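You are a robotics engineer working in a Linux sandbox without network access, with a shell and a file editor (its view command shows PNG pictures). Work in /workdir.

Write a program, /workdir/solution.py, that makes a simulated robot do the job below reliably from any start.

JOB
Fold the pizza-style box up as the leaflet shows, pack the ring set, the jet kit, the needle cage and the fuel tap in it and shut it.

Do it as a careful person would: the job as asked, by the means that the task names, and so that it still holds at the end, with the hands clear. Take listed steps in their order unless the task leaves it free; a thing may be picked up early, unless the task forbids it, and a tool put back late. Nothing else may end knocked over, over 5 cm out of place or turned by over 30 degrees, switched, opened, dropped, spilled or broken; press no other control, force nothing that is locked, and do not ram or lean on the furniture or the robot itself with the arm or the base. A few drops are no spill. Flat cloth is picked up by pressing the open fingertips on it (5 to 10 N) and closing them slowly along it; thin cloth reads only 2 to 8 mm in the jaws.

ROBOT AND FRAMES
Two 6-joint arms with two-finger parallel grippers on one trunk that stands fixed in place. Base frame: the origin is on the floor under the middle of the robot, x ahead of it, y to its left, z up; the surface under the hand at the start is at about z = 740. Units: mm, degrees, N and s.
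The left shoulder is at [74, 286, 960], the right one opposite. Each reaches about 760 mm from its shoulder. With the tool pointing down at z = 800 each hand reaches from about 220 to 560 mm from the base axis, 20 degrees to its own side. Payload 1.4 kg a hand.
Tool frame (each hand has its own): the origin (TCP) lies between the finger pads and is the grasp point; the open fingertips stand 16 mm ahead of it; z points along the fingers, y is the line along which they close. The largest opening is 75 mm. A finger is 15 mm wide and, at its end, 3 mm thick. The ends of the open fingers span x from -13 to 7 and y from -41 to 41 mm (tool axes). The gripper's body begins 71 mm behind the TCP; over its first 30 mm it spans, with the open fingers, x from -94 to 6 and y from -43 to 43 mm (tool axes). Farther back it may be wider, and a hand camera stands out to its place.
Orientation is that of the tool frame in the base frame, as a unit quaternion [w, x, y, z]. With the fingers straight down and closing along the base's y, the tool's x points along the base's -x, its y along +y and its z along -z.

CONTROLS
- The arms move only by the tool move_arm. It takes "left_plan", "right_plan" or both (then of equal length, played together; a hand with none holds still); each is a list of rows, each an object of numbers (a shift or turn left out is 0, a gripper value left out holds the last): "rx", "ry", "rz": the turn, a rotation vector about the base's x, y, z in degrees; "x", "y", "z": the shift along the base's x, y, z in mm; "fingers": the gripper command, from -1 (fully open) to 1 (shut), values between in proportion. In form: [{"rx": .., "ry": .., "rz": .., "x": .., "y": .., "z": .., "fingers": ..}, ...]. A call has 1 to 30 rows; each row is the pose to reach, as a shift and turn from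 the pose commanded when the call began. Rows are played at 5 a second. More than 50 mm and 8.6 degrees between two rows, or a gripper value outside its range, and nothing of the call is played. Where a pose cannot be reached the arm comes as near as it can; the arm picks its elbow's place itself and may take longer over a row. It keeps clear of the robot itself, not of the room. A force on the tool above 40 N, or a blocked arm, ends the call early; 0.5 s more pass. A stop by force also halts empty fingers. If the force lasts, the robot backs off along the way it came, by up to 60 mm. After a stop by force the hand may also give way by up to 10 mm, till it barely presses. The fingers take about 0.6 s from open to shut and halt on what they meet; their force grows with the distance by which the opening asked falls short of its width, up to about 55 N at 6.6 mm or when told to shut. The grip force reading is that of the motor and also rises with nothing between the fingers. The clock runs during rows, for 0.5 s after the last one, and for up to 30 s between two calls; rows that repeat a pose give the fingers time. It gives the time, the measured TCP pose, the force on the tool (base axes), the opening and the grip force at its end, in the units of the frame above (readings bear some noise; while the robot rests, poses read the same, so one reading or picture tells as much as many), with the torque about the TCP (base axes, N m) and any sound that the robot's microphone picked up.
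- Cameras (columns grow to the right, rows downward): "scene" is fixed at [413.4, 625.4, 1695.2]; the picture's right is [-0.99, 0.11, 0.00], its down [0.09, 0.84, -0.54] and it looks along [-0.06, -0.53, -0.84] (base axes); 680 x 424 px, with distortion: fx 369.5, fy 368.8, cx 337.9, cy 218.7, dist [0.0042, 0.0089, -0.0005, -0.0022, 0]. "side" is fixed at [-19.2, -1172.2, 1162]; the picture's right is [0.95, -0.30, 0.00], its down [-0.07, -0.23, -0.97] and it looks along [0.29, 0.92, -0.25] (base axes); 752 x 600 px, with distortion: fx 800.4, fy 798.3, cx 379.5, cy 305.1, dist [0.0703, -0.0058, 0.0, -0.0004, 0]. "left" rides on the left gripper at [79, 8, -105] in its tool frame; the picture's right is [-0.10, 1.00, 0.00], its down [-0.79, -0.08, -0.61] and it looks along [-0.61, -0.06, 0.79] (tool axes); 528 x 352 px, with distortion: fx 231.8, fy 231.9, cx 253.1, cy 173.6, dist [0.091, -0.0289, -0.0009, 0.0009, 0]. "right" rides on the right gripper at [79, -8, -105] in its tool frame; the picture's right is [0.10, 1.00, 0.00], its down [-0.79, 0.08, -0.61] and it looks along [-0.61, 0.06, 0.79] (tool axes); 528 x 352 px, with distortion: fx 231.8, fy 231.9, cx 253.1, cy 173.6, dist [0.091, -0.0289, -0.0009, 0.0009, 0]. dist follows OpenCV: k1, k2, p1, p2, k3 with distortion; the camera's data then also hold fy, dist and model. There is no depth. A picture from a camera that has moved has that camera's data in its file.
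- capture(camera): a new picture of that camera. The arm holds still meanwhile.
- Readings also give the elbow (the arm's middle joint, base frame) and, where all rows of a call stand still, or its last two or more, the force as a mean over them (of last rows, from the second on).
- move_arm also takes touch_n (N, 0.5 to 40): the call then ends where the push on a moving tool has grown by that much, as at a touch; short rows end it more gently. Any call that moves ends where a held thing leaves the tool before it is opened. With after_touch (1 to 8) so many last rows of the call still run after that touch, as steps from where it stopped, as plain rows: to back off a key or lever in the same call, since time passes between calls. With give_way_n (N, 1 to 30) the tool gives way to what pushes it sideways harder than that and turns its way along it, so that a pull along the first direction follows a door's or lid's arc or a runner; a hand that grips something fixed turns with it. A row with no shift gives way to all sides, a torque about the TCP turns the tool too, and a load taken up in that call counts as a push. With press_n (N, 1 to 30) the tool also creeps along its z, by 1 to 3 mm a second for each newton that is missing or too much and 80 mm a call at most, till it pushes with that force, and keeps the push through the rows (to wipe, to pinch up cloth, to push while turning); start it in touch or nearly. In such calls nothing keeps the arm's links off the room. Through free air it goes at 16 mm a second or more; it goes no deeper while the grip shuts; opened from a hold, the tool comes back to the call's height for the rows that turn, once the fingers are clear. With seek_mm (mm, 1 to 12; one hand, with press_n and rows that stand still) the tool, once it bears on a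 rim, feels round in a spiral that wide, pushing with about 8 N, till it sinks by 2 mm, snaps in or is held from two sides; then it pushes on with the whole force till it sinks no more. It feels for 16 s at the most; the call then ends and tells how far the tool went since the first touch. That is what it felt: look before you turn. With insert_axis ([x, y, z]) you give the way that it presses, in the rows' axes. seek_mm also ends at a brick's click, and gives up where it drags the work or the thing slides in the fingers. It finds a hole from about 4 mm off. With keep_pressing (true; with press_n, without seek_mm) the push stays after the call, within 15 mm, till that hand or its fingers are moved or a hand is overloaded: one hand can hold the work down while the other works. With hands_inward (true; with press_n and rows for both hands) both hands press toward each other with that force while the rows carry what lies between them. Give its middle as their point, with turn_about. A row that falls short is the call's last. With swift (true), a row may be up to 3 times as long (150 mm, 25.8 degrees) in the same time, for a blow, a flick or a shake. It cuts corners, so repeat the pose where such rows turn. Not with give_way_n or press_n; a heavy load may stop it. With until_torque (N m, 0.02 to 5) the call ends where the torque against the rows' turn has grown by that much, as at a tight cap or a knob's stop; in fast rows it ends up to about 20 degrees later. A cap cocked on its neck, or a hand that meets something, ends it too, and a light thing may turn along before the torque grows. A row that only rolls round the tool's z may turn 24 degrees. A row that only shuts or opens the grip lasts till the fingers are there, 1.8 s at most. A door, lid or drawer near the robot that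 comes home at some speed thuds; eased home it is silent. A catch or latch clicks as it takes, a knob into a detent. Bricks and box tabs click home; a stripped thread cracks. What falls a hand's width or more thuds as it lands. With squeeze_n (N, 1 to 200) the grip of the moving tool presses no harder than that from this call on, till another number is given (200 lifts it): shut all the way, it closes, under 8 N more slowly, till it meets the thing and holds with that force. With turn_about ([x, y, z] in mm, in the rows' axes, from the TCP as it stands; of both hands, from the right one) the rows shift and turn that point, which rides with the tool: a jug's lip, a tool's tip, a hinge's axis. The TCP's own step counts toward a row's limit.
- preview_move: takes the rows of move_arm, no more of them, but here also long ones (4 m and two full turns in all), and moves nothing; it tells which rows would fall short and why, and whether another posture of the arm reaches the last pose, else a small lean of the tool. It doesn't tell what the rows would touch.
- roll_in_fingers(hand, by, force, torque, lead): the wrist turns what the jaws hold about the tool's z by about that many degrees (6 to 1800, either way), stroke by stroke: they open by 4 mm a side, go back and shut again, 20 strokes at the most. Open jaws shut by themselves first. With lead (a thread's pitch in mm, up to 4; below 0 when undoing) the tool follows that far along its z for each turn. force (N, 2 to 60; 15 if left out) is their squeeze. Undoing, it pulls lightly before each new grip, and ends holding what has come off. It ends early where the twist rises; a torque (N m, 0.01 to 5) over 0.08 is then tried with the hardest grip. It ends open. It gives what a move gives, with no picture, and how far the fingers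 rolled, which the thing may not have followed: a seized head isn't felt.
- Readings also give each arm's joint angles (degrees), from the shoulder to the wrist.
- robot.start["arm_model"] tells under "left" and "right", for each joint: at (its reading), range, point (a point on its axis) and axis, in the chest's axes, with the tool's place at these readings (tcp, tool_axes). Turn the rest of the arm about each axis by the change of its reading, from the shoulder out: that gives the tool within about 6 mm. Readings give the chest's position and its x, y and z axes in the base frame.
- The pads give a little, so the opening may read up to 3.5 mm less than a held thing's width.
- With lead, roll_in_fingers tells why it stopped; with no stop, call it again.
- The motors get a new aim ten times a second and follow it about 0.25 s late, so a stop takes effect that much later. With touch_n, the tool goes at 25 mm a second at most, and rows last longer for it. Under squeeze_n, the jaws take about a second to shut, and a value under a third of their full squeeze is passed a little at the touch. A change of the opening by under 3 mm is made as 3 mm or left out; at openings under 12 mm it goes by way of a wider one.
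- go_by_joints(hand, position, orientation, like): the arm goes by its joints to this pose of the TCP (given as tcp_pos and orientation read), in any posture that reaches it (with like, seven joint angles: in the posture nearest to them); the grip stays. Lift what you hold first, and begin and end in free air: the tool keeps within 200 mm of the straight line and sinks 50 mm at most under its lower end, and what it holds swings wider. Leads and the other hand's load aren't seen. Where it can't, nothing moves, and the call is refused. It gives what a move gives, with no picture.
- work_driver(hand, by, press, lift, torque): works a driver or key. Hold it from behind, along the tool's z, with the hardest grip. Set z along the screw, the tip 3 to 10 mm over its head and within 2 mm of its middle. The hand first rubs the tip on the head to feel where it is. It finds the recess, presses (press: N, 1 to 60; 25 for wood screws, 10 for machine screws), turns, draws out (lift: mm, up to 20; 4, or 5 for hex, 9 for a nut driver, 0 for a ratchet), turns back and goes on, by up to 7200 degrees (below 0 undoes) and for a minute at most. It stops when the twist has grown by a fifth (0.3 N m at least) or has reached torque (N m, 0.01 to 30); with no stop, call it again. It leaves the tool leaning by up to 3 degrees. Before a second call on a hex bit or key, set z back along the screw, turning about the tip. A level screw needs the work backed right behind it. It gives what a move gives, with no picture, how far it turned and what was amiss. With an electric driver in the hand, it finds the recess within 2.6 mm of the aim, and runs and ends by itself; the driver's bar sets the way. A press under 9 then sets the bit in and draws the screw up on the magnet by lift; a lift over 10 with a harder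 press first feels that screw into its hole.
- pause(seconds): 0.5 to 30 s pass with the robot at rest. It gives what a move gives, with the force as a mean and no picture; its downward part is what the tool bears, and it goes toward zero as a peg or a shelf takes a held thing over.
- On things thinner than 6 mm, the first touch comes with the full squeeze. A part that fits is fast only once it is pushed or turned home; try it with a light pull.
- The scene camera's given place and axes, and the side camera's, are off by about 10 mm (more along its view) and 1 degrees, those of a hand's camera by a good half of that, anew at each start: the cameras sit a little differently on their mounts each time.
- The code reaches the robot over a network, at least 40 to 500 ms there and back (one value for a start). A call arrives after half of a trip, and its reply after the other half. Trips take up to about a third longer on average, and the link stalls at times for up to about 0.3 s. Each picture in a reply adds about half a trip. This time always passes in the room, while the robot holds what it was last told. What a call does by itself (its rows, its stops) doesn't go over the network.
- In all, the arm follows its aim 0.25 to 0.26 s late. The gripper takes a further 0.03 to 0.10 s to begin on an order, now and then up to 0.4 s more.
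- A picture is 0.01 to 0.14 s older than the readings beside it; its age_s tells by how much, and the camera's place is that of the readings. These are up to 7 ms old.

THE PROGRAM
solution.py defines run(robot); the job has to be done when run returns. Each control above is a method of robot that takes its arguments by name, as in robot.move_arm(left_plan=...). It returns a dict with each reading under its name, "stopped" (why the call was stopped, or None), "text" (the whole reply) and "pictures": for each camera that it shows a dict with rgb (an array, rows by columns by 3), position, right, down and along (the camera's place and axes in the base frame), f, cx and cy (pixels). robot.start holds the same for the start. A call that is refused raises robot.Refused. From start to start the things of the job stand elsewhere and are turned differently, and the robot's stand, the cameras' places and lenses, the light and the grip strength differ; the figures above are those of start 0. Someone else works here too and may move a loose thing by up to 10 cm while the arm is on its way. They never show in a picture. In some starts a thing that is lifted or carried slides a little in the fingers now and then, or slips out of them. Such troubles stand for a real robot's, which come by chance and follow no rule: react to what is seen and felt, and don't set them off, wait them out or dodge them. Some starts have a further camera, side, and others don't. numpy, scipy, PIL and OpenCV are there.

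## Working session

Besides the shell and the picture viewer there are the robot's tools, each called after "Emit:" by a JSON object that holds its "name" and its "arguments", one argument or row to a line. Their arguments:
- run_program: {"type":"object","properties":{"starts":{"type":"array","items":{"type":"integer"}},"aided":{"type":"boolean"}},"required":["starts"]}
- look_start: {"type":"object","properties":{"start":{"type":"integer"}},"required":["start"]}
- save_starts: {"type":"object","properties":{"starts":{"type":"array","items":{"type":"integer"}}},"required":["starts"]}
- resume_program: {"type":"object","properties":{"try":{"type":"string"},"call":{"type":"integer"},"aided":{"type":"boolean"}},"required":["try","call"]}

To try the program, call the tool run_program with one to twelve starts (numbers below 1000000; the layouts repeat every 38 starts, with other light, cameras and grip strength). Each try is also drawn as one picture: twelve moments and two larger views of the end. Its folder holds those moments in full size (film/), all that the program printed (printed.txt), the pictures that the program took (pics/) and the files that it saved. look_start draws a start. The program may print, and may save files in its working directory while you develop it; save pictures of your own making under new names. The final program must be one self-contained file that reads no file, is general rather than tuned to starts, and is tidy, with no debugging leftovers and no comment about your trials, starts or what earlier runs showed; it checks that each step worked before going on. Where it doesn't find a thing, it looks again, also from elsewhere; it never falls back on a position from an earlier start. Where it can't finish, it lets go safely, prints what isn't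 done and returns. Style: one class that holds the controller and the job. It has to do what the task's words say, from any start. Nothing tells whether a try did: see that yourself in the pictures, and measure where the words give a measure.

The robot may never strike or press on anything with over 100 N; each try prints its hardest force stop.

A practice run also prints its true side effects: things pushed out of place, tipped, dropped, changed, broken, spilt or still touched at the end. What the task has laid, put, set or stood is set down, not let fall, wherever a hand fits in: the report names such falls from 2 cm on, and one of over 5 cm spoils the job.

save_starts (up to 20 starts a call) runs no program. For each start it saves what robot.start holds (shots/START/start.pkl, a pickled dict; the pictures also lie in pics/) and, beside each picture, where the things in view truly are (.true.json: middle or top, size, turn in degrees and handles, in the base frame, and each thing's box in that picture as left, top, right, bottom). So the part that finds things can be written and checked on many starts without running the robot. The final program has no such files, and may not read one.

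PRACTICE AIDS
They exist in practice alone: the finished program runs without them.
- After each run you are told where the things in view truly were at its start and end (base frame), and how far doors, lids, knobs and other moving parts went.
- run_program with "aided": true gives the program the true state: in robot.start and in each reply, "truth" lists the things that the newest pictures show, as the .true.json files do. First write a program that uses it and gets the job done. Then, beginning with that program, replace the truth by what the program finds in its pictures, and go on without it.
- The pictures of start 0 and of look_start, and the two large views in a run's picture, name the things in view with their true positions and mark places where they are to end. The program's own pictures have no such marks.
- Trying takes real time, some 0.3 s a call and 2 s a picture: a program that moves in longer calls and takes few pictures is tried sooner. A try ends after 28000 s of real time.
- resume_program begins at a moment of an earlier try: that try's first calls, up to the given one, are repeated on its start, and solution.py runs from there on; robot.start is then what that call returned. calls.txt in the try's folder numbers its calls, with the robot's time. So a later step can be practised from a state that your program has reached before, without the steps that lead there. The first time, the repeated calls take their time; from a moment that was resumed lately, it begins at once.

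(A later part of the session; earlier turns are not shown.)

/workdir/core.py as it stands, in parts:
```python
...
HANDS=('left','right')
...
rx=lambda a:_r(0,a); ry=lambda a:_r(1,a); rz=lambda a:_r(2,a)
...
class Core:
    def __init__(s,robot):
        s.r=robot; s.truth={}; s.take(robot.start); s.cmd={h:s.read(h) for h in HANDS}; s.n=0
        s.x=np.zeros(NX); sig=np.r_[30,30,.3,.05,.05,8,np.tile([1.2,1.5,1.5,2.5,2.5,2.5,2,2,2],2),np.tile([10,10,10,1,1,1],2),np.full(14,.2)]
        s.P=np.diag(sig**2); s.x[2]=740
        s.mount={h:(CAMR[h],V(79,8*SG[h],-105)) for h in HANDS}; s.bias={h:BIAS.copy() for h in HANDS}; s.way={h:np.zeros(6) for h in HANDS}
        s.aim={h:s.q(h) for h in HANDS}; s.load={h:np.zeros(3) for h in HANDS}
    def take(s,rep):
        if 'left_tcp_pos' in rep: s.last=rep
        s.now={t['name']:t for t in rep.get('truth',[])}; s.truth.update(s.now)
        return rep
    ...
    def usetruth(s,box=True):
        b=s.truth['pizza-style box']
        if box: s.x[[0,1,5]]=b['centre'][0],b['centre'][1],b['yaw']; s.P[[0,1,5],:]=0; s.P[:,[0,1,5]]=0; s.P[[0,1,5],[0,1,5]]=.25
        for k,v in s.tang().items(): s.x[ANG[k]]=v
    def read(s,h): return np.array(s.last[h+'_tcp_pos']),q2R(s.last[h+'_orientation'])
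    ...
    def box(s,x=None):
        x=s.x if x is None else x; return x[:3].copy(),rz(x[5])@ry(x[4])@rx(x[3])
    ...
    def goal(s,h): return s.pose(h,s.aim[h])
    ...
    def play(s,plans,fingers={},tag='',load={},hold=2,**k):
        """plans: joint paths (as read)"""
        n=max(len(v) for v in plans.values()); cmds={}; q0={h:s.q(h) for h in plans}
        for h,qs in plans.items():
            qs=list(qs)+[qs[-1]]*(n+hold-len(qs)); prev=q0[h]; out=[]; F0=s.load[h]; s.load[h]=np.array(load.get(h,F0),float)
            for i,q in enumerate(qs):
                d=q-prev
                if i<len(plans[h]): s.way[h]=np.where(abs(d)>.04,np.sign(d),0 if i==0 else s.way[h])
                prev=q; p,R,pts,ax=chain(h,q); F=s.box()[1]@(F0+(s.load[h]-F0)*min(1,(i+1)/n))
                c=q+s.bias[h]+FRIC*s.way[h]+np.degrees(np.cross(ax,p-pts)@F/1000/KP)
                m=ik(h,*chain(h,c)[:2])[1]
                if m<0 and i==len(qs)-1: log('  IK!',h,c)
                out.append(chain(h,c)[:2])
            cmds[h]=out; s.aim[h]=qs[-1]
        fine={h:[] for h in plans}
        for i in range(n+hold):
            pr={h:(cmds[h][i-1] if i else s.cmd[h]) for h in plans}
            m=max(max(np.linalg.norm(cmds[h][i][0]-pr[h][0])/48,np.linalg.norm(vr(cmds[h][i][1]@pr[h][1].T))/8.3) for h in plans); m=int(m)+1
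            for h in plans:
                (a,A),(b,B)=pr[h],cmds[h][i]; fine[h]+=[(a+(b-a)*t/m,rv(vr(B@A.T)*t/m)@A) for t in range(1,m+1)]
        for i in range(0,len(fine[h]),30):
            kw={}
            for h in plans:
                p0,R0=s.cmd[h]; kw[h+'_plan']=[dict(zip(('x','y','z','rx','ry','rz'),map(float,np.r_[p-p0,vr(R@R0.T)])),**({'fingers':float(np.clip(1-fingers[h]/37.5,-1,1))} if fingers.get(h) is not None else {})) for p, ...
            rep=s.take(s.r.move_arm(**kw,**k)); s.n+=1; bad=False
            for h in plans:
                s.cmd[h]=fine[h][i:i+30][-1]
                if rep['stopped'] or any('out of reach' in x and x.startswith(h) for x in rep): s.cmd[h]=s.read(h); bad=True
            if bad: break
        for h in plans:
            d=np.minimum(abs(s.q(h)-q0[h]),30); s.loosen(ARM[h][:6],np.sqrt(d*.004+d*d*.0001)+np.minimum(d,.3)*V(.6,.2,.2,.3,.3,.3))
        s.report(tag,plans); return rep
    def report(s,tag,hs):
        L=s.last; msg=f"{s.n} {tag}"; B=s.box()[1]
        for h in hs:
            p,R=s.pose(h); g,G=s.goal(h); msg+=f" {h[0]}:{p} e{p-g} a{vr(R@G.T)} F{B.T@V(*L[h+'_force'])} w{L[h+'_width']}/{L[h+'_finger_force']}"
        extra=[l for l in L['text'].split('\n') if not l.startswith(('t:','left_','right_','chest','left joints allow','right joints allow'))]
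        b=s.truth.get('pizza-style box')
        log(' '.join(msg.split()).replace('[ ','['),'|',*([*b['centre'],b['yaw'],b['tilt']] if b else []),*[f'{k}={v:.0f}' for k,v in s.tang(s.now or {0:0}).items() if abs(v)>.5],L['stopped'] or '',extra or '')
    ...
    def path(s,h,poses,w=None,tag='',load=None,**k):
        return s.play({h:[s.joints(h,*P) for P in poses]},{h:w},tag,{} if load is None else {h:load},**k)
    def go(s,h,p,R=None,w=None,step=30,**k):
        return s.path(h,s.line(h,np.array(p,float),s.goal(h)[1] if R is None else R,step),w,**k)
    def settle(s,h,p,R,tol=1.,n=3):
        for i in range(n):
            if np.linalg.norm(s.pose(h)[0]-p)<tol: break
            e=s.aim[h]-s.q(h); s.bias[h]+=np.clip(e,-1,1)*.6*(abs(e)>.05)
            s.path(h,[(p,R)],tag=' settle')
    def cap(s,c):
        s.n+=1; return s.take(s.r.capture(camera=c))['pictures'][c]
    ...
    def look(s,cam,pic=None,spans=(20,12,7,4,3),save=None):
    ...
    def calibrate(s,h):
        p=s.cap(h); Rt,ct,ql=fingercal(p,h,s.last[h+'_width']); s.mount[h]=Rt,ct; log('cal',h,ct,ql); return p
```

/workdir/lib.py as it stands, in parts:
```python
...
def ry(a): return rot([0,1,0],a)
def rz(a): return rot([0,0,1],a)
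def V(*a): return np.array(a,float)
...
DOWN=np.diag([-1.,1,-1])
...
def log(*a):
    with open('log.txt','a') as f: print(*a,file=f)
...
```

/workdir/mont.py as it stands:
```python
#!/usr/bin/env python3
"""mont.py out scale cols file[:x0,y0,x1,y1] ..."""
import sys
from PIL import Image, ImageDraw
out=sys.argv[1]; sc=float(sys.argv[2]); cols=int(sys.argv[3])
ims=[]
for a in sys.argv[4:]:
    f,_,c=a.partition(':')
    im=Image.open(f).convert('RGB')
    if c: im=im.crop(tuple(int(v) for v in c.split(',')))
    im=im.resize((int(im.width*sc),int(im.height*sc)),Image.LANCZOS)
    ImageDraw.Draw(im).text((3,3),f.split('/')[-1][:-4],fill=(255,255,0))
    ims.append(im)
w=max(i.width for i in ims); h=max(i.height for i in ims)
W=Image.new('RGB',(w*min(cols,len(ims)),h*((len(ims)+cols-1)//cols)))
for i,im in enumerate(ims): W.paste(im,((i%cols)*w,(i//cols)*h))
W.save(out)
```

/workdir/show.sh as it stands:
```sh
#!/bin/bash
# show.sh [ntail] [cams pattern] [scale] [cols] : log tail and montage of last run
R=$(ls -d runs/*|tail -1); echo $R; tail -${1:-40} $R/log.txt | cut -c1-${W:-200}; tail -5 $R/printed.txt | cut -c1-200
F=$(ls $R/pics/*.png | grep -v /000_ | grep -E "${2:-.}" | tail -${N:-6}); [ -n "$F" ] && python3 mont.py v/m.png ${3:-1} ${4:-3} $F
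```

Emit:
{"name": "run_program", "arguments": {
  "starts": [7],
  "aided": true
}}

```text
start 7: the program ran to its end; ended at 29 s after 17 calls; force stops 0; side effects: none; picture: runs/010_start7/film.png
truly, at the start (base frame, mm): pizza-style box middle [380.0, 66.0, 741.0], turned 10.0 degrees; ring set middle [274.0, -379.0, 749.0], turned 7.0 degrees; pizza-style box inside top [379.0, 67.0, 743.0], turned 10.0 degrees; jet kit middle [302.0, -273.0, 750.0], turned 102.0 degrees; needle cage middle [389.0, -245.0, 750.0], turned -100.0 degrees; fuel tap middle [463.0, -367.0, 750.0], turned -101.0 degrees; pizza-style box left side middle [270.0, 47.0, 741.0], turned to 0.0 degrees (shut 90.0, open 0.0); pizza-style box left front ear middle [289.0, -69.0, 741.0], turned to -0.0 degrees (shut 90.0, open 0.0); pizza-style box front wall middle [399.0, -49.0, 741.0], turned to -0.0 degrees (shut 90.0, open 0.0); pizza-style box wall top middle [403.0, -77.0, 741.0], turned to -0.0 degrees (shut 90.0, open 0.0); pizza-style box inner wall middle [408.0, -104.0, 741.0], turned to 0.0 degrees (shut 90.0, open 0.0); pizza-style box left back ear middle [251.0, 161.0, 741.0], turned to 0.0 degrees (shut 90.0, open 0.0); pizza-style box back wall middle [360.0, 180.0, 741.0], turned to -0.0 degrees (shut 90.0, open 0.0); pizza-style box right side middle [489.0, 84.0, 741.0], turned to 0.0 degrees (shut 90.0, open 0.0); pizza-style box right front ear middle [508.0, -32.0, 741.0], turned to -0.0 degrees (shut 90.0, open 0.0); pizza-style box right back ear middle [470.0, 198.0, 741.0], turned to 0.0 degrees (shut 90.0, open 0.0)
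truly, at the end (base frame, mm): pizza-style box middle [372.0, 64.0, 742.0], turned 8.0 degrees; ring set middle [274.0, -379.0, 749.0], turned 7.0 degrees; pizza-style box inside top [372.0, 66.0, 743.0], turned 8.0 degrees; jet kit middle [302.0, -273.0, 750.0], turned 102.0 degrees; needle cage middle [389.0, -245.0, 750.0], turned -100.0 degrees; fuel tap middle [463.0, -367.0, 750.0], turned -101.0 degrees; pizza-style box left side middle [262.0, 48.0, 742.0], turned to 0.2 degrees (shut 90.0, open 0.0); pizza-style box left front ear middle [280.0, -68.0, 742.0], turned to 0.0 degrees (shut 90.0, open 0.0); pizza-style box left back ear middle [246.0, 163.0, 742.0], turned to 0.2 degrees (shut 90.0, open 0.0); pizza-style box front wall middle [389.0, -51.0, 742.0], turned to 0.1 degrees (shut 90.0, open 0.0); pizza-style box back wall middle [356.0, 179.0, 742.0], turned to -0.0 degrees (shut 90.0, open 0.0); pizza-style box wall top middle [393.0, -79.0, 742.0], turned to 0.0 degrees (shut 90.0, open 0.0); pizza-style box inner wall middle [397.0, -106.0, 742.0], turned to 0.0 degrees (shut 90.0, open 0.0); pizza-style box right side middle [482.0, 80.0, 742.0], turned to 0.0 degrees (shut 90.0, open 0.0); pizza-style box right front ear middle [499.0, -36.0, 742.0], turned to 0.0 degrees (shut 90.0, open 0.0); pizza-style box right back ear middle [466.0, 195.0, 742.0], turned to 0.1 degrees (shut 90.0, open 0.0)
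truly, parts that move: pizza-style box left side turns from 90 (shut) to 0 (open) degrees: 0 at the start, 0 to 6.3 on the way, 0.2 at the end; pizza-style box left front ear turns from 90 (shut) to 0 (open) degrees: -0 at the start, -0 to -0 on the way, 0 at the end; pizza-style box front wall turns from 90 (shut) to 0 (open) degrees: -0 at the start, -0 to 0.1 on the way, 0.1 at the end; pizza-style box wall top turns from 90 (shut) to 0 (open) degrees: -0 at the start, -0 to -0 on the way, 0 at the end; pizza-style box inner wall turns from 90 (shut) to 0 (open) degrees: 0 at the start, 0 to 0 on the way, 0 at the end; pizza-style box left back ear turns from 90 (shut) to 0 (open) degrees: 0 at the start, 0 to 0.2 on the way, 0.2 at the end; pizza-style box back wall turns from 90 (shut) to 0 (open) degrees: -0 at the start, -0 to 0.1 on the way, -0 at the end; pizza-style box right side turns from 90 (shut) to 0 (open) degrees: 0 at the start, 0 to 0 on the way, 0 at the end
```

```bash
cd /workdir; ./show.sh 40 . 1 3
```

```text
runs/010_start7
1 l:[-59.8 19. 111.9] e[0.2 -1. 1.9] a[0.2 -0.4 0.1] F[4.5 -6.6 0.5] w75.1/0.0 | 380.0 66.0 741.0 10.0 0  
cal left [  74.4    9.3 -106.4] 0.8536585365853658
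3  look left 141/185 d[ 0.7 -0.6  1.2] box[380.   66.    9.9]
4 l:[-104.9 5.4 29.6] e[-1.8 2. -0.3] a[0.3 0.1 0.1] F[1.7 -1.3 2.4] w75.1/0.0 | 380.0 66.0 741.0 10.0 0  
5  look left 105/145 d[2.1 1.2 0.3] box[379.9  65.9   9.9]
6 settle l:[-103.6 3.4 26.4] e[-0.5 0. 0.5] a[-0. 0.2 0.3] F[-1.3 5.7 1.5] w75.1/0.1 | 380.0 66.0 741.0 10.0 0  
7 down l:[-102.6 3.5 19.8] e[0.5 0.1 1.9] a[0. 0.1 0.1] F[0.6 1. 5.1] w75.1/0.1 | 380.0 66.0 741.0 10.0 0  
8 press l:[-103.7 3.7 19.2] e[-0.6 0.3 1.3] a[0.1 0.1 -0.1] F[1.4 -1.9 13.8] w75.1/0.0 | 380.0 66.0 741.0 10.0 0  
9 squeeze l:[-102.4 4.2 19. ] e[-1.3 0.8 1. ] a[0.2 0.2 0. ] F[-4.4 4. 13.1] w67.7/5.8 | 378.0 65.0 741.0 9.0 0  
10 th8 l:[-101.5 4.2 21.8] e[-1.5 0.8 0.3] a[0.7 -0.7 -0.1] F[-7. 2.9 11.3] w67.7/5.1 | 378.0 65.0 741.0 9.0 0 LS=6  
11 th16 l:[-95.1 4.5 24.3] e[2.6 1.1 -0.3] a[0.5 -0.9 -0.4] F[-3.8 2.2 8. ] w52.7/0.2 | 376.0 65.0 741.0 9.0 0  
12 th24 l:[-88.6 4.3 24.1] e[6.5 0.9 -3.5] a[0.3 -1.7 -0.5] F[-4.2 4.1 8.4] w30.9/0.0 | 373.0 64.0 741.0 9.0 0  
13 th32 l:[-84.3 4.6 21.4] e[7.7 1.2 -8.8] a[0.4 -1.9 -0.9] F[-3.8 3.3 5.4] w1.7/0.1 | 368.0 62.0 741.0 8.0 0  
15 open l:[-110.2 6.3 35.6] e[-18.2 2.9 5.4] a[0.7 4.4 -0.3] F[0.4 -4. 5.8] w74.5/0.1 | 371.0 63.0 741.0 8.0 0  
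16 away l:[-89.7 1.8 62.6] e[2.3 -1.6 2.4] a[-0.9 -0.8 -0.1] F[-1.1 -0. -2.6] w74.8/0.0 | 372.0 64.0 742.0 8.0 0  
16 end l:[-89.8 2.1 63.1] e[2.3 -1.3 2.9] a[-0.8 -0.7 -0.1] F[0.1 0.1 -2.9] w74.8/0.1 | 372.0 64.0 742.0 8.0 0  
```

```bash
cd /workdir; cat >> core.py <<'E'
    def mark(s,name):
        st={k:v for k,v in s.__dict__.items() if k not in('r','last','now')}
        pickle.dump(st,open(f'{name}.pkl','wb')); log('MARK',name,'call',s.n,'t',s.last['t'],time.strftime('%H:%M:%S'))
    def restore(s,f):
        s.__dict__.update(pickle.load(open('/workdir/runs/'+f+'.pkl','rb'))); s.take(s.r.start); log('resumed',time.strftime('%H:%M:%S'))
    def wait(s,t):
        s.n+=1; s.take(s.r.pause(seconds=t)); s.report('wait',[])
E
cat > solution.py <<'E'
import sys; sys.path.insert(0,'/workdir')
from core import *
def run(robot):
    log(time.strftime('%H:%M:%S'))
    s=Core(robot); s.usetruth(); h='left'
    R0=rx(-12)@rz(-90)@DOWN
    s.go(h,(-60,20,110),R0); s.calibrate(h); s.look(h)
    def at(P,R,w): return V(*P)-R@V(0,w/2,16.3)
    tilt=-2.8
    R=ry(tilt)@R0; P=V(-65,0,3.5)
    s.go(h,at(P+V(0,0,12),R,75),R,w=75,load=(0,0,0)); s.look(h); s.settle(h,at(P+V(0,0,8),R,75),R)
    s.go(h,at(P,R,75),R,tag='down'); s.mark('down'); s.go(h,at(P,R,75),R,load=(0,0,-16),tag='press')
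    s.go(h,at(P,R,71),R,w=0,squeeze_n=12,hold=6,tag='squeeze')
    for th in (4,8,12,16,24,32,40,50,60):
        d=V(22.5+49.5*np.cos(np.radians(th)),49.5*np.sin(np.radians(th))-1.5); R=ry(np.degrees(np.arctan2(d[1],d[0]))+tilt+1.2)@R0
        s.go(h,at(P,R,np.linalg.norm(d)),R,tag=f'th{th}',hold=0)
        if s.last[h+'_width']<30: break
    s.cap(h)
    s.go(h,s.goal(h)[0],w=75,tag='open',hold=4); s.go(h,s.goal(h)[0]+V(0,0,30),load=(0,0,0),tag='away'); s.wait(3); s.mark('end')
E
```

```text
(no output)
```

Emit:
{"name": "run_program", "arguments": {
  "starts": [7],
  "aided": true
}}

```text
start 7: the program ran to its end; ended at 31 s after 20 calls; force stops 0; side effects: none; picture: runs/011_start7/film.png
truly, at the start (base frame, mm): pizza-style box middle [380.0, 66.0, 741.0], turned 10.0 degrees; ring set middle [274.0, -379.0, 749.0], turned 7.0 degrees; pizza-style box inside top [379.0, 67.0, 743.0], turned 10.0 degrees; jet kit middle [302.0, -273.0, 750.0], turned 102.0 degrees; needle cage middle [389.0, -245.0, 750.0], turned -100.0 degrees; fuel tap middle [463.0, -367.0, 750.0], turned -101.0 degrees; pizza-style box left side middle [270.0, 47.0, 741.0], turned to 0.0 degrees (shut 90.0, open 0.0); pizza-style box left front ear middle [289.0, -69.0, 741.0], turned to -0.0 degrees (shut 90.0, open 0.0); pizza-style box front wall middle [399.0, -49.0, 741.0], turned to -0.0 degrees (shut 90.0, open 0.0); pizza-style box wall top middle [403.0, -77.0, 741.0], turned to -0.0 degrees (shut 90.0, open 0.0); pizza-style box inner wall middle [408.0, -104.0, 741.0], turned to 0.0 degrees (shut 90.0, open 0.0); pizza-style box left back ear middle [251.0, 161.0, 741.0], turned to 0.0 degrees (shut 90.0, open 0.0); pizza-style box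 back wall middle [360.0, 180.0, 741.0], turned to -0.0 degrees (shut 90.0, open 0.0); pizza-style box right side middle [489.0, 84.0, 741.0], turned to 0.0 degrees (shut 90.0, open 0.0); pizza-style box right front ear middle [508.0, -32.0, 741.0], turned to -0.0 degrees (shut 90.0, open 0.0); pizza-style box right back ear middle [470.0, 198.0, 741.0], turned to 0.0 degrees (shut 90.0, open 0.0)
truly, at the end (base frame, mm): pizza-style box middle [375.0, 65.0, 741.0], turned 9.0 degrees; ring set middle [274.0, -379.0, 749.0], turned 7.0 degrees; pizza-style box inside top [375.0, 67.0, 743.0], turned 9.0 degrees; jet kit middle [302.0, -273.0, 750.0], turned 102.0 degrees; needle cage middle [389.0, -245.0, 750.0], turned -100.0 degrees; fuel tap middle [463.0, -367.0, 750.0], turned -101.0 degrees; pizza-style box left side middle [266.0, 47.0, 743.0], turned to 3.8 degrees (shut 90.0, open 0.0); pizza-style box left front ear middle [284.0, -69.0, 743.0], turned to 0.0 degrees (shut 90.0, open 0.0); pizza-style box left back ear middle [248.0, 162.0, 743.0], turned to 0.2 degrees (shut 90.0, open 0.0); pizza-style box front wall middle [394.0, -50.0, 742.0], turned to 0.0 degrees (shut 90.0, open 0.0); pizza-style box back wall middle [357.0, 180.0, 742.0], turned to 0.0 degrees (shut 90.0, open 0.0); pizza-style box wall top middle [398.0, -77.0, 742.0], turned to -0.0 degrees (shut 90.0, open 0.0); pizza-style box inner wall middle [403.0, -105.0, 742.0], turned to -0.0 degrees (shut 90.0, open 0.0); pizza-style box right side middle [485.0, 82.0, 742.0], turned to 0.0 degrees (shut 90.0, open 0.0); pizza-style box right front ear middle [504.0, -34.0, 742.0], turned to 0.0 degrees (shut 90.0, open 0.0); pizza-style box right back ear middle [467.0, 197.0,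 742.0], turned to 0.1 degrees (shut 90.0, open 0.0)
truly, parts that move: pizza-style box left side turns from 90 (shut) to 0 (open) degrees: 0 at the start, 0 to 20 on the way, 3.8 at the end; pizza-style box left front ear turns from 90 (shut) to 0 (open) degrees: -0 at the start, -0 to -0 on the way, 0 at the end; pizza-style box front wall turns from 90 (shut) to 0 (open) degrees: -0 at the start, -0 to -0 on the way, 0 at the end; pizza-style box wall top turns from 90 (shut) to 0 (open) degrees: -0 at the start, -0 to -0 on the way, -0 at the end; pizza-style box inner wall turns from 90 (shut) to 0 (open) degrees: 0 at the start, 0 to 0 on the way, -0 at the end; pizza-style box left back ear turns from 90 (shut) to 0 (open) degrees: 0 at the start, 0 to 0.2 on the way, 0.2 at the end; pizza-style box back wall turns from 90 (shut) to 0 (open) degrees: -0 at the start, -0 to 0.1 on the way, 0 at the end; pizza-style box right side turns from 90 (shut) to 0 (open) degrees: 0 at the start, 0 to 0 on the way, 0 at the end
```

```bash
cd /workdir; ./show.sh 40 . 1 3
```

```text
runs/011_start7
06:34:57
1 l:[-59.8 19. 111.9] e[0.2 -1. 1.9] a[0.2 -0.4 0.1] F[4.5 -6.6 0.5] w75.1/0.0 | 380.0 66.0 741.0 10.0 0  
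cal left [  74.4    9.3 -106.4] 0.8536585365853658
3  look left 139/183 d[ 0.6 -0.5  1.1] box[380.   66.    9.9]
4 l:[-105. 6.3 29.3] e[-1.8 3. -0.3] a[0.3 0.3 -0.1] F[1.4 -0.6 2.5] w75.1/0.0 | 380.0 66.0 741.0 10.0 0  
5  look left 103/146 d[2.2 1.2 0.2] box[380.   66.    9.9]
6 settle l:[-103.4 3.5 25.9] e[-0.1 0.1 0.4] a[-0.1 -0.1 0. ] F[-0.9 5.7 1.3] w75.1/0.1 | 380.0 66.0 741.0 10.0 0  
7 down l:[-103.3 3.1 20. ] e[-0.1 -0.2 2.4] a[-0.1 0. -0.1] F[0.6 -0.3 6.3] w74.8/0.0 | 380.0 66.0 741.0 10.0 0  
MARK down call 7 t 10.4 06:35:13
8 press l:[-105.6 6.8 17.4] e[-2.4 3.4 -0.2] a[0.5 0.4 0.2] F[1.3 -1. 25.9] w74.8/0.0 | 380.0 66.0 741.0 10.0 0  
9 squeeze l:[-104.6 5. 17.9] e[-3.4 1.6 0.2] a[0.7 0.7 0.3] F[-2.9 2.9 25.5] w66.0/8.5 | 377.0 65.0 741.0 9.0 0  
10 th4 l:[-104.2 4.9 18.3] e[-3.3 1.5 -1.1] a[1.5 -1. 0.3] F[-8.1 1.5 22.3] w66.0/8.0 | 377.0 65.0 741.0 9.0 0 LS=1  
11 th8 l:[-103.3 4.9 20. ] e[-3.2 1.5 -1.1] a[1.5 -1.1 0.2] F[-7.3 2.5 23. ] w66.0/7.4 | 377.0 65.0 741.0 9.0 0 LS=5  
12 th12 l:[-102.7 5.3 21.8] e[-3.6 1.9 -1. ] a[1.4 -0.5 -0. ] F[-6.6 1.6 22. ] w63.9/12.4 | 377.0 65.0 741.0 9.0 0 LS=9  
13 th16 l:[-101. 5.5 23.3] e[-3.1 2.1 -1. ] a[1.6 -0.7 -0.2] F[-7.3 1.5 22.1] w63.6/9.8 | 377.0 65.0 741.0 9.0 0 LS=13  
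14 th24 l:[-98.2 5.6 25.9] e[-2.9 2.2 -1.5] a[1.8 -1.2 -0.4] F[-7.1 0.8 21. ] w63.2/7.1 | 377.0 65.0 741.0 9.0 0 LS=20  
15 th32 l:[-88. 5.5 24.6] e[4.3 2.1 -5.4] a[0.9 -1.2 -1.2] F[-3. 3.1 18.8] w36.4/0.0 | 376.0 65.0 741.0 9.0 0 LS=4  
16 th40 l:[-79.8 5.4 22.4] e[9. 2. -9.9] a[0.7 -2.8 -1.1] F[-2.7 2.4 17.5] w19.0/0.1 | 375.0 64.0 741.0 9.0 0 LS=4  
18 open l:[-103.7 6.2 36.4] e[-14.8 2.8 4.1] a[0.8 3.7 -0.9] F[-1. -2.3 14.4] w74.1/0.0 | 372.0 64.0 741.0 9.0 0 LS=4  
19 away l:[-85.3 0.9 64.9] e[3.5 -2.5 2.6] a[-0.5 -0.8 -0.1] F[-0.9 1. -1.9] w75.1/0.1 | 375.0 65.0 741.0 9.0 0 LS=4  
20 wait | 375.0 65.0 741.0 9.0 0 LS=4  
MARK end call 20 t 30.7 06:35:52
```

```bash
cd /workdir; python3 - <<'E'
import re
s=open('core.py').read()
s=s.replace("""        fine={h:[] for h in plans}
""","""        fine={h:[] for h in plans}; grip={h:[] for h in plans}
""")
s=s.replace("""for t in range(1,m+1)]
""","""for t in range(1,m+1)]
                w=fingers.get(h); grip[h]+=[w[min(i,len(w)-1)] if np.ndim(w) else w]*m
""")
s=s.replace("""**({'fingers':float(np.clip(1-fingers[h]/37.5,-1,1))} if fingers.get(h) is not None else {})) for p,R in fine[h][i:i+30]]""","""**({'fingers':float(np.clip(1-w/37.5,-1,1))} if w is not None else {})) for (p,R),w in zip(fine[h][i:i+30],grip[h][i:])]""")
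open('core.py','w').write(s)
E
cat > solution.py <<'E'
import sys; sys.path.insert(0,'/workdir')
from core import *
def run(robot):
    s=Core(robot); s.restore('011_start7/down'); h='left'
    R0=rx(-12)@rz(-90)@DOWN
    def at(P,R,w): return V(*P)-R@V(0,w/2,16.3)
    tilt=-2.8
    R=ry(tilt)@R0; P=V(-65,0,3.5)
    s.go(h,at(P,R,75),R,load=(0,0,-12),tag='press')
    s.go(h,at(P,R,71),R,w=64,tag='squeeze')
    def st(th):
        a=22.5-th*.12; d=V(a+49.5*np.cos(np.radians(th)),49.5*np.sin(np.radians(th))-1.5); R=ry(np.degrees(np.arctan2(d[1],d[0]))+tilt+1.2)@R0; w=np.linalg.norm(d)
        return (at((-87.5+a,0,3.5),R,w),R),w-8
    for ths in ((4,8,12,16),(20,24,28,32),(36,40,44,48),(52,56,60)):
        s.path(h,[st(t)[0] for t in ths],[st(t)[1] for t in ths],tag=f'th{ths[-1]}',hold=0)
    s.cap(h); s.mark('up')
    s.go(h,s.goal(h)[0],w=75,tag='open',hold=4); s.go(h,s.goal(h)[0]+V(0,0,30),load=(0,0,0),tag='away'); s.wait(3); s.mark('end')
E
```

```text
(no output)
```

Emit:
{"name": "resume_program", "arguments": {
  "try": "011_start7",
  "call": 7,
  "aided": true
}}

```text
start 7: the program ran to its end; ended at 28 s after 10 calls; force stops 0; side effects: none; picture: runs/012_start7/film.png
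truly, at the start (base frame, mm): pizza-style box middle [380.0, 66.0, 741.0], turned 10.0 degrees; ring set middle [274.0, -379.0, 749.0], turned 7.0 degrees; pizza-style box inside top [379.0, 67.0, 743.0], turned 10.0 degrees; jet kit middle [302.0, -273.0, 750.0], turned 102.0 degrees; needle cage middle [389.0, -245.0, 750.0], turned -100.0 degrees; fuel tap middle [463.0, -367.0, 750.0], turned -101.0 degrees; pizza-style box left side middle [270.0, 47.0, 741.0], turned to 0.0 degrees (shut 90.0, open 0.0); pizza-style box left front ear middle [289.0, -69.0, 741.0], turned to -0.0 degrees (shut 90.0, open 0.0); pizza-style box front wall middle [399.0, -49.0, 741.0], turned to -0.0 degrees (shut 90.0, open 0.0); pizza-style box wall top middle [403.0, -77.0, 741.0], turned to -0.0 degrees (shut 90.0, open 0.0); pizza-style box inner wall middle [408.0, -104.0, 741.0], turned to 0.0 degrees (shut 90.0, open 0.0); pizza-style box left back ear middle [251.0, 161.0, 741.0], turned to 0.0 degrees (shut 90.0, open 0.0); pizza-style box back wall middle [360.0, 180.0, 741.0], turned to -0.0 degrees (shut 90.0, open 0.0); pizza-style box right side middle [489.0, 84.0, 741.0], turned to 0.0 degrees (shut 90.0, open 0.0); pizza-style box right front ear middle [508.0, -32.0, 741.0], turned to -0.0 degrees (shut 90.0, open 0.0); pizza-style box right back ear middle [470.0, 198.0, 741.0], turned to 0.0 degrees (shut 90.0, open 0.0)
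truly, at the end (base frame, mm): pizza-style box middle [386.0, 64.0, 742.0], turned 9.0 degrees; ring set middle [274.0, -379.0, 749.0], turned 7.0 degrees; pizza-style box inside top [385.0, 66.0, 743.0], turned 9.0 degrees; jet kit middle [302.0, -273.0, 750.0], turned 102.0 degrees; needle cage middle [389.0, -245.0, 750.0], turned -100.0 degrees; fuel tap middle [463.0, -367.0, 750.0], turned -101.0 degrees; pizza-style box left side middle [276.0, 47.0, 743.0], turned to 3.2 degrees (shut 90.0, open 0.0); pizza-style box left back ear middle [258.0, 162.0, 743.0], turned to 0.4 degrees (shut 90.0, open 0.0); pizza-style box left front ear middle [294.0, -69.0, 743.0], turned to 0.0 degrees (shut 90.0, open 0.0); pizza-style box front wall middle [403.0, -50.0, 742.0], turned to 0.3 degrees (shut 90.0, open 0.0); pizza-style box back wall middle [368.0, 179.0, 742.0], turned to -0.2 degrees (shut 90.0, open 0.0); pizza-style box wall top middle [408.0, -78.0, 742.0], turned to -0.0 degrees (shut 90.0, open 0.0); pizza-style box inner wall middle [412.0, -105.0, 742.0], turned to -0.0 degrees (shut 90.0, open 0.0); pizza-style box right side middle [495.0, 81.0, 742.0], turned to 0.0 degrees (shut 90.0, open 0.0); pizza-style box right back ear middle [477.0, 196.0, 742.0], turned to 0.1 degrees (shut 90.0, open 0.0); pizza-style box right front ear middle [513.0, -35.0, 742.0], turned to 0.4 degrees (shut 90.0, open 0.0)
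truly, parts that move: pizza-style box left side turns from 90 (shut) to 0 (open) degrees: 0 at the start, 0 to 12.8 on the way, 3.2 at the end; pizza-style box left front ear turns from 90 (shut) to 0 (open) degrees: -0 at the start, -0 to -0 on the way, 0 at the end; pizza-style box front wall turns from 90 (shut) to 0 (open) degrees: -0 at the start, -0 to 0.3 on the way, 0.3 at the end; pizza-style box wall top turns from 90 (shut) to 0 (open) degrees: -0 at the start, -0 to -0 on the way, -0 at the end; pizza-style box inner wall turns from 90 (shut) to 0 (open) degrees: 0 at the start, 0 to 0 on the way, -0 at the end; pizza-style box left back ear turns from 90 (shut) to 0 (open) degrees: 0 at the start, 0 to 0.4 on the way, 0.4 at the end; pizza-style box back wall turns from 90 (shut) to 0 (open) degrees: -0 at the start, -0.2 to 0.2 on the way, -0.2 at the end; pizza-style box right side turns from 90 (shut) to 0 (open) degrees: 0 at the start, 0 to 0 on the way, 0 at the end
```

```bash
cd /workdir; ./show.sh 40 . 1 3
```

```text
runs/012_start7
resumed 06:37:39
8 press l:[-103.2 4.5 18.8] e[0.1 1.2 1.2] a[0.2 0.1 0.3] F[0.5 0.2 20. ] w74.8/0.1 | 380.0 66.0 741.0 10.0 0  
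9 squeeze l:[-104.8 4.4 18.3] e[-3.6 1. 0.6] a[0.5 0.7 0.3] F[-3. 2.7 19.4] w64.6/5.4 | 378.0 66.0 741.0 10.0 0  
10 th16 l:[-101.2 4.7 23.6] e[-2.4 1.3 -0.8] a[1.2 -1.1 -0.2] F[-6.3 2.7 17.6] w62.9/8.1 | 378.0 66.0 741.0 10.0 0 LS=13  
11 th32 l:[-95.8 5.2 29. ] e[-2. 1.8 -1. ] a[1. -0.5 -0.4] F[-6.1 3.6 16.9] w57.8/0.0 | 378.0 66.0 741.0 10.0 0 LS=3  
12 th48 l:[-88. 5.4 32.5] e[-0.7 2. -1.2] a[0.8 -0.3 -0.5] F[-5.5 3.2 16.7] w54.1/0.0 | 377.0 65.0 741.0 10.0 0 LS=3  
13 th60 l:[-81.6 5.6 33.5] e[0.1 2.2 -1.5] a[0.7 -0.4 -0.4] F[-4.5 2.6 15.8] w50.3/0.0 | 377.0 65.0 741.0 10.0 0 LS=3  
MARK up call 14 t 19.8 06:37:56
15 open l:[-87.4 5.6 42.3] e[-5.8 2.2 7.3] a[0.4 2. -0.1] F[-1.2 0.2 11.2] w74.1/0.0 | 377.0 65.0 741.0 10.0 0 LS=3  
16 away l:[-78.2 1.3 66.5] e[3.5 -2.1 1.5] a[-0.3 -0.9 0. ] F[0.1 0.2 -3.6] w75.1/0.0 | 386.0 64.0 742.0 9.0 0 LS=3  
17 wait | 386.0 64.0 742.0 9.0 0 LS=3  
MARK end call 17 t 27.5 06:38:03
```

```bash
cd /workdir; cat > solution.py <<'E'
import sys; sys.path.insert(0,'/workdir')
from core import *
def run(robot):
    s=Core(robot); s.restore('011_start7/down'); h='left'
    R0=rx(-12)@rz(-90)@DOWN
    def at(P,R,w): return V(*P)-R@V(0,w/2,16.3)
    tilt=-2.8
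    R=ry(tilt)@R0; P=V(-65,0,3.5)
    s.go(h,at(P,R,75),R,load=(0,0,-12),tag='press'); s.cap(h)
    s.go(h,at(P,R,71),R,w=69,tag='squeeze'); s.cap(h)
    s.go(h,at(P,R,71),R,w=62,tag='squeeze'); s.cap(h)
    def st(th):
        a=22.5-th*.12; d=V(a+49.5*np.cos(np.radians(th)),49.5*np.sin(np.radians(th))-1.5); R=ry(np.degrees(np.arctan2(d[1],d[0]))+tilt+1.2)@R0; w=np.linalg.norm(d)
        return (at((-87.5+a,0,3.5),R,w),R),w-12
    for ths in ((4,8),(12,16),(20,24),(28,32),(36,40)):
        s.path(h,[st(t)[0] for t in ths],[st(t)[1] for t in ths],tag=f'th{ths[-1]}',hold=0); s.cap(h)
E
```

```text
(no output)
```

Emit:
{"name": "resume_program", "arguments": {
  "try": "011_start7",
  "call": 7,
  "aided": true
}}

```text
start 7: the program ran to its end; ended at 25 s after 16 calls; force stops 0; side effects: po box is still touched; picture: runs/013_start7/film.png
truly, at the start (base frame, mm): pizza-style box middle [380.0, 66.0, 741.0], turned 10.0 degrees; ring set middle [274.0, -379.0, 749.0], turned 7.0 degrees; pizza-style box inside top [379.0, 67.0, 743.0], turned 10.0 degrees; jet kit middle [302.0, -273.0, 750.0], turned 102.0 degrees; needle cage middle [389.0, -245.0, 750.0], turned -100.0 degrees; fuel tap middle [463.0, -367.0, 750.0], turned -101.0 degrees; pizza-style box left side middle [270.0, 47.0, 741.0], turned to 0.0 degrees (shut 90.0, open 0.0); pizza-style box left front ear middle [289.0, -69.0, 741.0], turned to -0.0 degrees (shut 90.0, open 0.0); pizza-style box front wall middle [399.0, -49.0, 741.0], turned to -0.0 degrees (shut 90.0, open 0.0); pizza-style box wall top middle [403.0, -77.0, 741.0], turned to -0.0 degrees (shut 90.0, open 0.0); pizza-style box inner wall middle [408.0, -104.0, 741.0], turned to 0.0 degrees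 (shut 90.0, open 0.0); pizza-style box left back ear middle [251.0, 161.0, 741.0], turned to 0.0 degrees (shut 90.0, open 0.0); pizza-style box back wall middle [360.0, 180.0, 741.0], turned to -0.0 degrees (shut 90.0, open 0.0); pizza-style box right side middle [489.0, 84.0, 741.0], turned to 0.0 degrees (shut 90.0, open 0.0); pizza-style box right front ear middle [508.0, -32.0, 741.0], turned to -0.0 degrees (shut 90.0, open 0.0); pizza-style box right back ear middle [470.0, 198.0, 741.0], turned to 0.0 degrees (shut 90.0, open 0.0)
truly, at the end (base frame, mm): pizza-style box middle [378.0, 65.0, 741.0], turned 9.0 degrees; ring set middle [274.0, -379.0, 749.0], turned 7.0 degrees; pizza-style box inside top [378.0, 67.0, 743.0], turned 9.0 degrees; jet kit middle [302.0, -273.0, 750.0], turned 102.0 degrees; needle cage middle [389.0, -245.0, 750.0], turned -100.0 degrees; fuel tap middle [463.0, -367.0, 750.0], turned -101.0 degrees; pizza-style box left side middle [269.0, 47.0, 743.0], turned to 2.7 degrees (shut 90.0, open 0.0); pizza-style box left back ear middle [250.0, 161.0, 743.0], turned to 0.1 degrees (shut 90.0, open 0.0); pizza-style box left front ear middle [288.0, -69.0, 743.0], turned to 0.3 degrees (shut 90.0, open 0.0); pizza-style box back wall middle [359.0, 180.0, 741.0], turned to 0.1 degrees (shut 90.0, open 0.0); pizza-style box front wall middle [397.0, -49.0, 742.0], turned to 0.2 degrees (shut 90.0, open 0.0); pizza-style box wall top middle [402.0, -77.0, 742.0], turned to -0.0 degrees (shut 90.0, open 0.0); pizza-style box inner wall middle [407.0, -104.0, 742.0], turned to -0.0 degrees (shut 90.0, open 0.0); pizza-style box right side middle [488.0, 84.0, 742.0], turned to 0.0 degrees (shut 90.0, open 0.0); pizza-style box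 left lid wing middle [241.0, 276.0, 742.0], turned to 0.0 degrees (shut 90.0, open 0.0); pizza-style box right back ear middle [469.0, 198.0, 742.0], turned to 0.1 degrees (shut 90.0, open 0.0)
truly, parts that move: pizza-style box left side turns from 90 (shut) to 0 (open) degrees: 0 at the start, 0 to 19.3 on the way, 2.7 at the end; pizza-style box left front ear turns from 90 (shut) to 0 (open) degrees: -0 at the start, -0 to 0.3 on the way, 0.3 at the end; pizza-style box front wall turns from 90 (shut) to 0 (open) degrees: -0 at the start, -0 to 0.2 on the way, 0.2 at the end; pizza-style box wall top turns from 90 (shut) to 0 (open) degrees: -0 at the start, -0 to -0 on the way, -0 at the end; pizza-style box inner wall turns from 90 (shut) to 0 (open) degrees: 0 at the start, 0 to 0 on the way, -0 at the end; pizza-style box left back ear turns from 90 (shut) to 0 (open) degrees: 0 at the start, 0 to 0.1 on the way, 0.1 at the end; pizza-style box back wall turns from 90 (shut) to 0 (open) degrees: -0 at the start, -0 to 0.1 on the way, 0.1 at the end; pizza-style box right side turns from 90 (shut) to 0 (open) degrees: 0 at the start, 0 to 0 on the way, 0 at the end
```

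```bash
cd /workdir; R=$(ls -d runs/*|tail -1); cat $R/log.txt; python3 mont.py v/m.png 2.2 3 $(ls $R/pics/*left.png | tail -8| sed 's/$/:140,100,370,190/')
```

```text
resumed 06:38:52
8 press l:[-103.2 4.5 18.8] e[0.1 1.2 1.2] a[0.2 0.1 0.3] F[0.5 0.2 20. ] w74.8/0.1 | 380.0 66.0 741.0 10.0 0  
10 squeeze l:[-103.8 4.6 18.4] e[-2.5 1.2 0.7] a[0.4 0.8 0.3] F[-2.5 3.2 19.9] w69.0/1.6 | 378.0 65.0 741.0 9.0 0  
12 squeeze l:[-104.3 4.9 18.6] e[-3.1 1.5 0.9] a[0.2 0.4 0.1] F[0.1 -0.5 18.6] w62.9/5.4 | 379.0 65.0 741.0 10.0 0  
14 th8 l:[-104.2 4.3 20.8] e[-3.7 0.9 -0.3] a[1.3 -0.3 -0.2] F[-6.8 2.9 17.7] w60.2/9.8 | 379.0 65.0 741.0 9.0 0 LS=6  
16 th16 l:[-102.1 4.7 23.4] e[-3.3 1.3 -1. ] a[1.4 -0.3 -0.3] F[-7. 3. 17.8] w58.8/8.2 | 379.0 65.0 741.0 9.0 0 LS=13  
18 th24 l:[-99.9 5. 26.5] e[-3.3 1.6 -0.9] a[1.2 -0.2 -0.6] F[-6.3 1.9 16.8] w56.8/6.8 | 379.0 65.0 741.0 9.0 0 LS=19  
20 th32 l:[-96.5 5.2 28.9] e[-2.6 1.8 -1. ] a[0.9 -0.3 -0.1] F[-4.6 1.6 16.3] w55.1/0.0 | 379.0 65.0 741.0 9.0 0 LS=3  
22 th40 l:[-92.1 5.3 30. ] e[-1.3 1.9 -2.1] a[0.9 -0.5 -0.3] F[-5.2 2.1 15.2] w51.3/0.0 | 378.0 65.0 741.0 9.0 0 LS=3  
```

View /workdir/v/m.png

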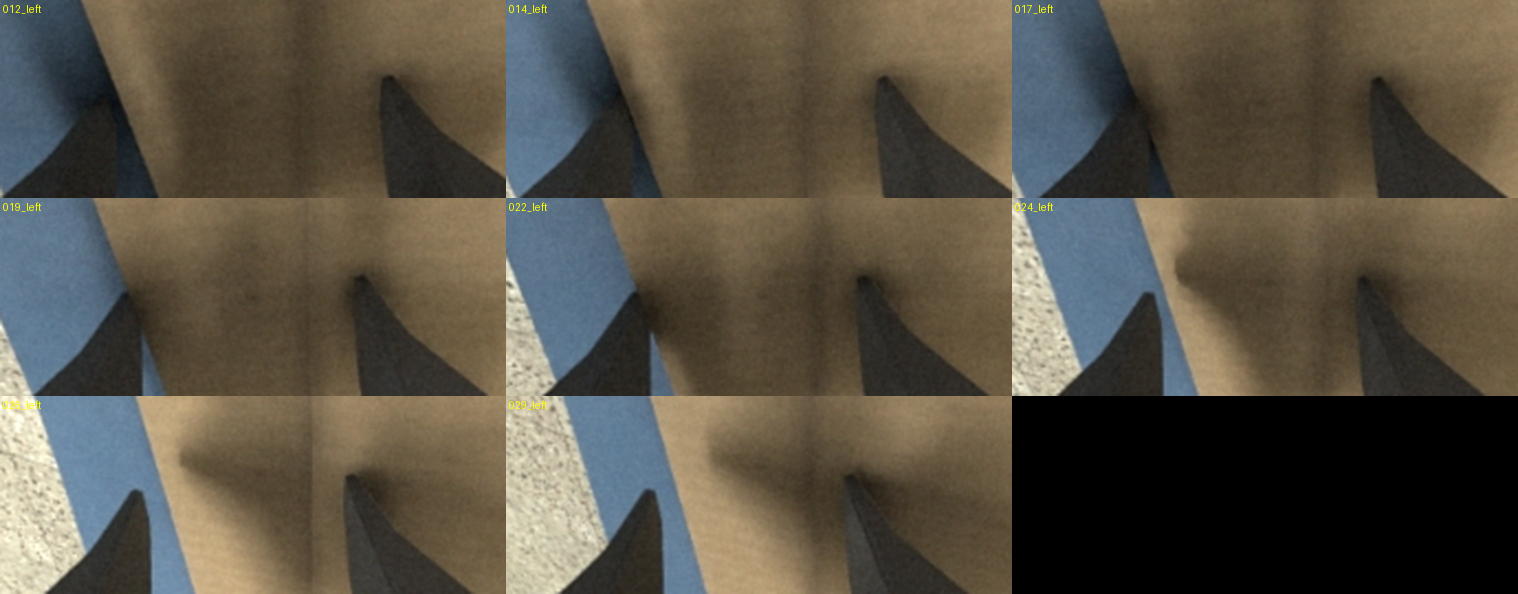

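```bash
cd /workdir; python3 - <<'E'
s=open('core.py').read()
s=s.replace("s.load={h:np.zeros(3) for h in HANDS}","s.load={h:np.zeros(6) for h in HANDS}")
s=s.replace("s.load[h]=np.array(load.get(h,F0),float)","s.load[h]=np.resize(np.r_[load.get(h,F0),0,0,0],6); F0=np.resize(np.r_[F0,0,0,0],6)")
s=s.replace("F=s.box()[1]@(F0+(s.load[h]-F0)*min(1,(i+1)/n))","F=F0+(s.load[h]-F0)*min(1,(i+1)/n); at=p+R@F[3:]; F=s.box()[1]@F[:3]")
s=s.replace("np.cross(ax,p-pts)@F","np.cross(ax,at-pts)@F")
open('core.py','w').write(s)
E
cat > solution.py <<'E'
import sys; sys.path.insert(0,'/workdir')
from core import *
def run(robot):
    s=Core(robot); s.restore('011_start7/down'); h='left'
    R0=rx(-12)@rz(-90)@DOWN
    def at(P,R,w): return V(*P)-R@V(0,w/2,16.3)
    tilt=-2.8
    R=ry(tilt)@R0; P=V(-65,0,3.5)
    s.go(h,at(P,R,75),R,load=(0,0,-22,0,20,16),tag='press')
    s.go(h,at(P,R,71),R,w=67,tag='squeeze')
    def st(th):
        a=21-th*.06; d=V(a+49.5*np.cos(np.radians(th)),49.5*np.sin(np.radians(th))-1.5); R=ry(np.degrees(np.arctan2(d[1],d[0]))+tilt+1.2)@R0; w=np.linalg.norm(d)
        return (at((-87.5+a,0,3.5),R,w),R),w-6
    for ths in ((5,10),(15,20,25),(30,35,40),(45,50,55)):
        s.path(h,[st(t)[0] for t in ths],[st(t)[1] for t in ths],tag=f'th{ths[-1]}',hold=0,load=(0,0,-22,0,34,16))
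    s.mark('up')
    s.go(h,s.goal(h)[0],w=75,tag='open',hold=4,load=(0,0,-5,0,37,16)); s.wait(2)
E
```

```text
(no output)
```

Emit:
{"name": "resume_program", "arguments": {
  "try": "011_start7",
  "call": 7,
  "aided": true
}}

```text
start 7: the program ran to its end; ended at 24 s after 8 calls; force stops 0; side effects: po box is still touched; picture: runs/014_start7/film.png
truly, at the start (base frame, mm): pizza-style box middle [380.0, 66.0, 741.0], turned 10.0 degrees; ring set middle [274.0, -379.0, 749.0], turned 7.0 degrees; pizza-style box inside top [379.0, 67.0, 743.0], turned 10.0 degrees; jet kit middle [302.0, -273.0, 750.0], turned 102.0 degrees; needle cage middle [389.0, -245.0, 750.0], turned -100.0 degrees; fuel tap middle [463.0, -367.0, 750.0], turned -101.0 degrees; pizza-style box left side middle [270.0, 47.0, 741.0], turned to 0.0 degrees (shut 90.0, open 0.0); pizza-style box left front ear middle [289.0, -69.0, 741.0], turned to -0.0 degrees (shut 90.0, open 0.0); pizza-style box front wall middle [399.0, -49.0, 741.0], turned to -0.0 degrees (shut 90.0, open 0.0); pizza-style box wall top middle [403.0, -77.0, 741.0], turned to -0.0 degrees (shut 90.0, open 0.0); pizza-style box inner wall middle [408.0, -104.0, 741.0], turned to 0.0 degrees (shut 90.0, open 0.0); pizza-style box left back ear middle [251.0, 161.0, 741.0], turned to 0.0 degrees (shut 90.0, open 0.0); pizza-style box back wall middle [360.0, 180.0, 741.0], turned to -0.0 degrees (shut 90.0, open 0.0); pizza-style box right side middle [489.0, 84.0, 741.0], turned to 0.0 degrees (shut 90.0, open 0.0); pizza-style box right front ear middle [508.0, -32.0, 741.0], turned to -0.0 degrees (shut 90.0, open 0.0); pizza-style box right back ear middle [470.0, 198.0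, 741.0], turned to 0.0 degrees (shut 90.0, open 0.0)
truly, at the end (base frame, mm): pizza-style box middle [377.0, 65.0, 741.0], turned 9.0 degrees; ring set middle [274.0, -379.0, 749.0], turned 7.0 degrees; pizza-style box inside top [377.0, 67.0, 743.0], turned 9.0 degrees; jet kit middle [302.0, -273.0, 750.0], turned 102.0 degrees; needle cage middle [389.0, -245.0, 750.0], turned -100.0 degrees; fuel tap middle [463.0, -367.0, 750.0], turned -101.0 degrees; pizza-style box left side middle [268.0, 47.0, 747.0], turned to 12.2 degrees (shut 90.0, open 0.0); pizza-style box left back ear middle [250.0, 162.0, 747.0], turned to 0.2 degrees (shut 90.0, open 0.0); pizza-style box left front ear middle [288.0, -68.0, 747.0], turned to -0.0 degrees (shut 90.0, open 0.0); pizza-style box back wall middle [358.0, 180.0, 742.0], turned to 0.1 degrees (shut 90.0, open 0.0); pizza-style box front wall middle [396.0, -49.0, 742.0], turned to 0.0 degrees (shut 90.0, open 0.0); pizza-style box wall top middle [401.0, -77.0, 742.0], turned to -0.0 degrees (shut 90.0, open 0.0); pizza-style box inner wall middle [405.0, -104.0, 742.0], turned to -0.0 degrees (shut 90.0, open 0.0); pizza-style box right side middle [487.0, 84.0, 742.0], turned to 0.1 degrees (shut 90.0, open 0.0); pizza-style box left lid wing middle [240.0, 276.0, 742.0], turned to 0.0 degrees (shut 90.0, open 0.0); pizza-style box right back ear middle [468.0, 198.0, 742.0], turned to 0.9 degrees (shut 90.0, open 0.0)
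truly, parts that move: pizza-style box left side turns from 90 (shut) to 0 (open) degrees: 0 at the start, 0 to 37 on the way, 12.2 at the end; pizza-style box left front ear turns from 90 (shut) to 0 (open) degrees: -0 at the start, -0 to -0 on the way, -0 at the end; pizza-style box front wall turns from 90 (shut) to 0 (open) degrees: -0 at the start, -0 to -0 on the way, 0 at the end; pizza-style box wall top turns from 90 (shut) to 0 (open) degrees: -0 at the start, -0 to -0 on the way, -0 at the end; pizza-style box inner wall turns from 90 (shut) to 0 (open) degrees: 0 at the start, 0 to 0 on the way, -0 at the end; pizza-style box left back ear turns from 90 (shut) to 0 (open) degrees: 0 at the start, 0 to 0.2 on the way, 0.2 at the end; pizza-style box back wall turns from 90 (shut) to 0 (open) degrees: -0 at the start, -0 to 0.2 on the way, 0.1 at the end; pizza-style box right side turns from 90 (shut) to 0 (open) degrees: 0 at the start, 0 to 0.1 on the way, 0.1 at the end
```

```bash
cd /workdir; R=$(ls -d runs/*|tail -1); cat $R/log.txt
```

```text
resumed 06:41:29
8 press l:[-108. 9. 13.5] e[-4.8 5.6 -4.1] a[0.9 1.2 0.8] F[3.9 -1.2 30.4] w74.5/0.1 | 380.0 66.0 741.0 10.0 0  
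9 squeeze l:[-104.8 5.8 18. ] e[-3.5 2.4 0.3] a[0.2 0.8 0.9] F[-0.9 1.8 22.6] w67.3/3.8 | 377.0 65.0 741.0 9.0 0 RBE=1  
10 th10 l:[-105. 8.7 16.8] e[-4.4 5.4 -5.2] a[2.6 -0.6 0.6] F[-4. 0.2 27.7] w66.0/9.9 | 377.0 66.0 741.0 9.0 0 LS=7 RBE=1  
11 th25 l:[-99.1 7.7 23.6] e[-2.8 4.3 -4.1] a[2.1 -0.4 0.3] F[-4.6 0.9 28.6] w63.2/9.2 | 377.0 66.0 741.0 9.0 0 LS=23 RBE=1  
12 th40 l:[-92.5 6.6 30. ] e[-2.1 3.2 -2.1] a[1.6 0.1 -0. ] F[-2.6 -0.2 28.9] w58.5/3.3 | 377.0 66.0 741.0 9.0 0 LS=37 RBE=1  
13 th55 l:[-84. 6.8 31.6] e[-0.6 3.4 -3.2] a[0.9 -0.1 0. ] F[-1.4 0.1 27. ] w52.4/0.0 | 377.0 65.0 741.0 9.0 0 LS=12 RBE=1  
MARK up call 13 t 19.2 06:41:49
14 open l:[-92.2 5.5 43.4] e[-8.8 2.1 8.6] a[0.5 2.8 0.3] F[-1.5 1.3 3.4] w74.5/0.1 | 377.0 66.0 741.0 9.0 0 LS=12 RBE=1  
15 wait | 377.0 65.0 741.0 9.0 0 LS=12 RBE=1  
```

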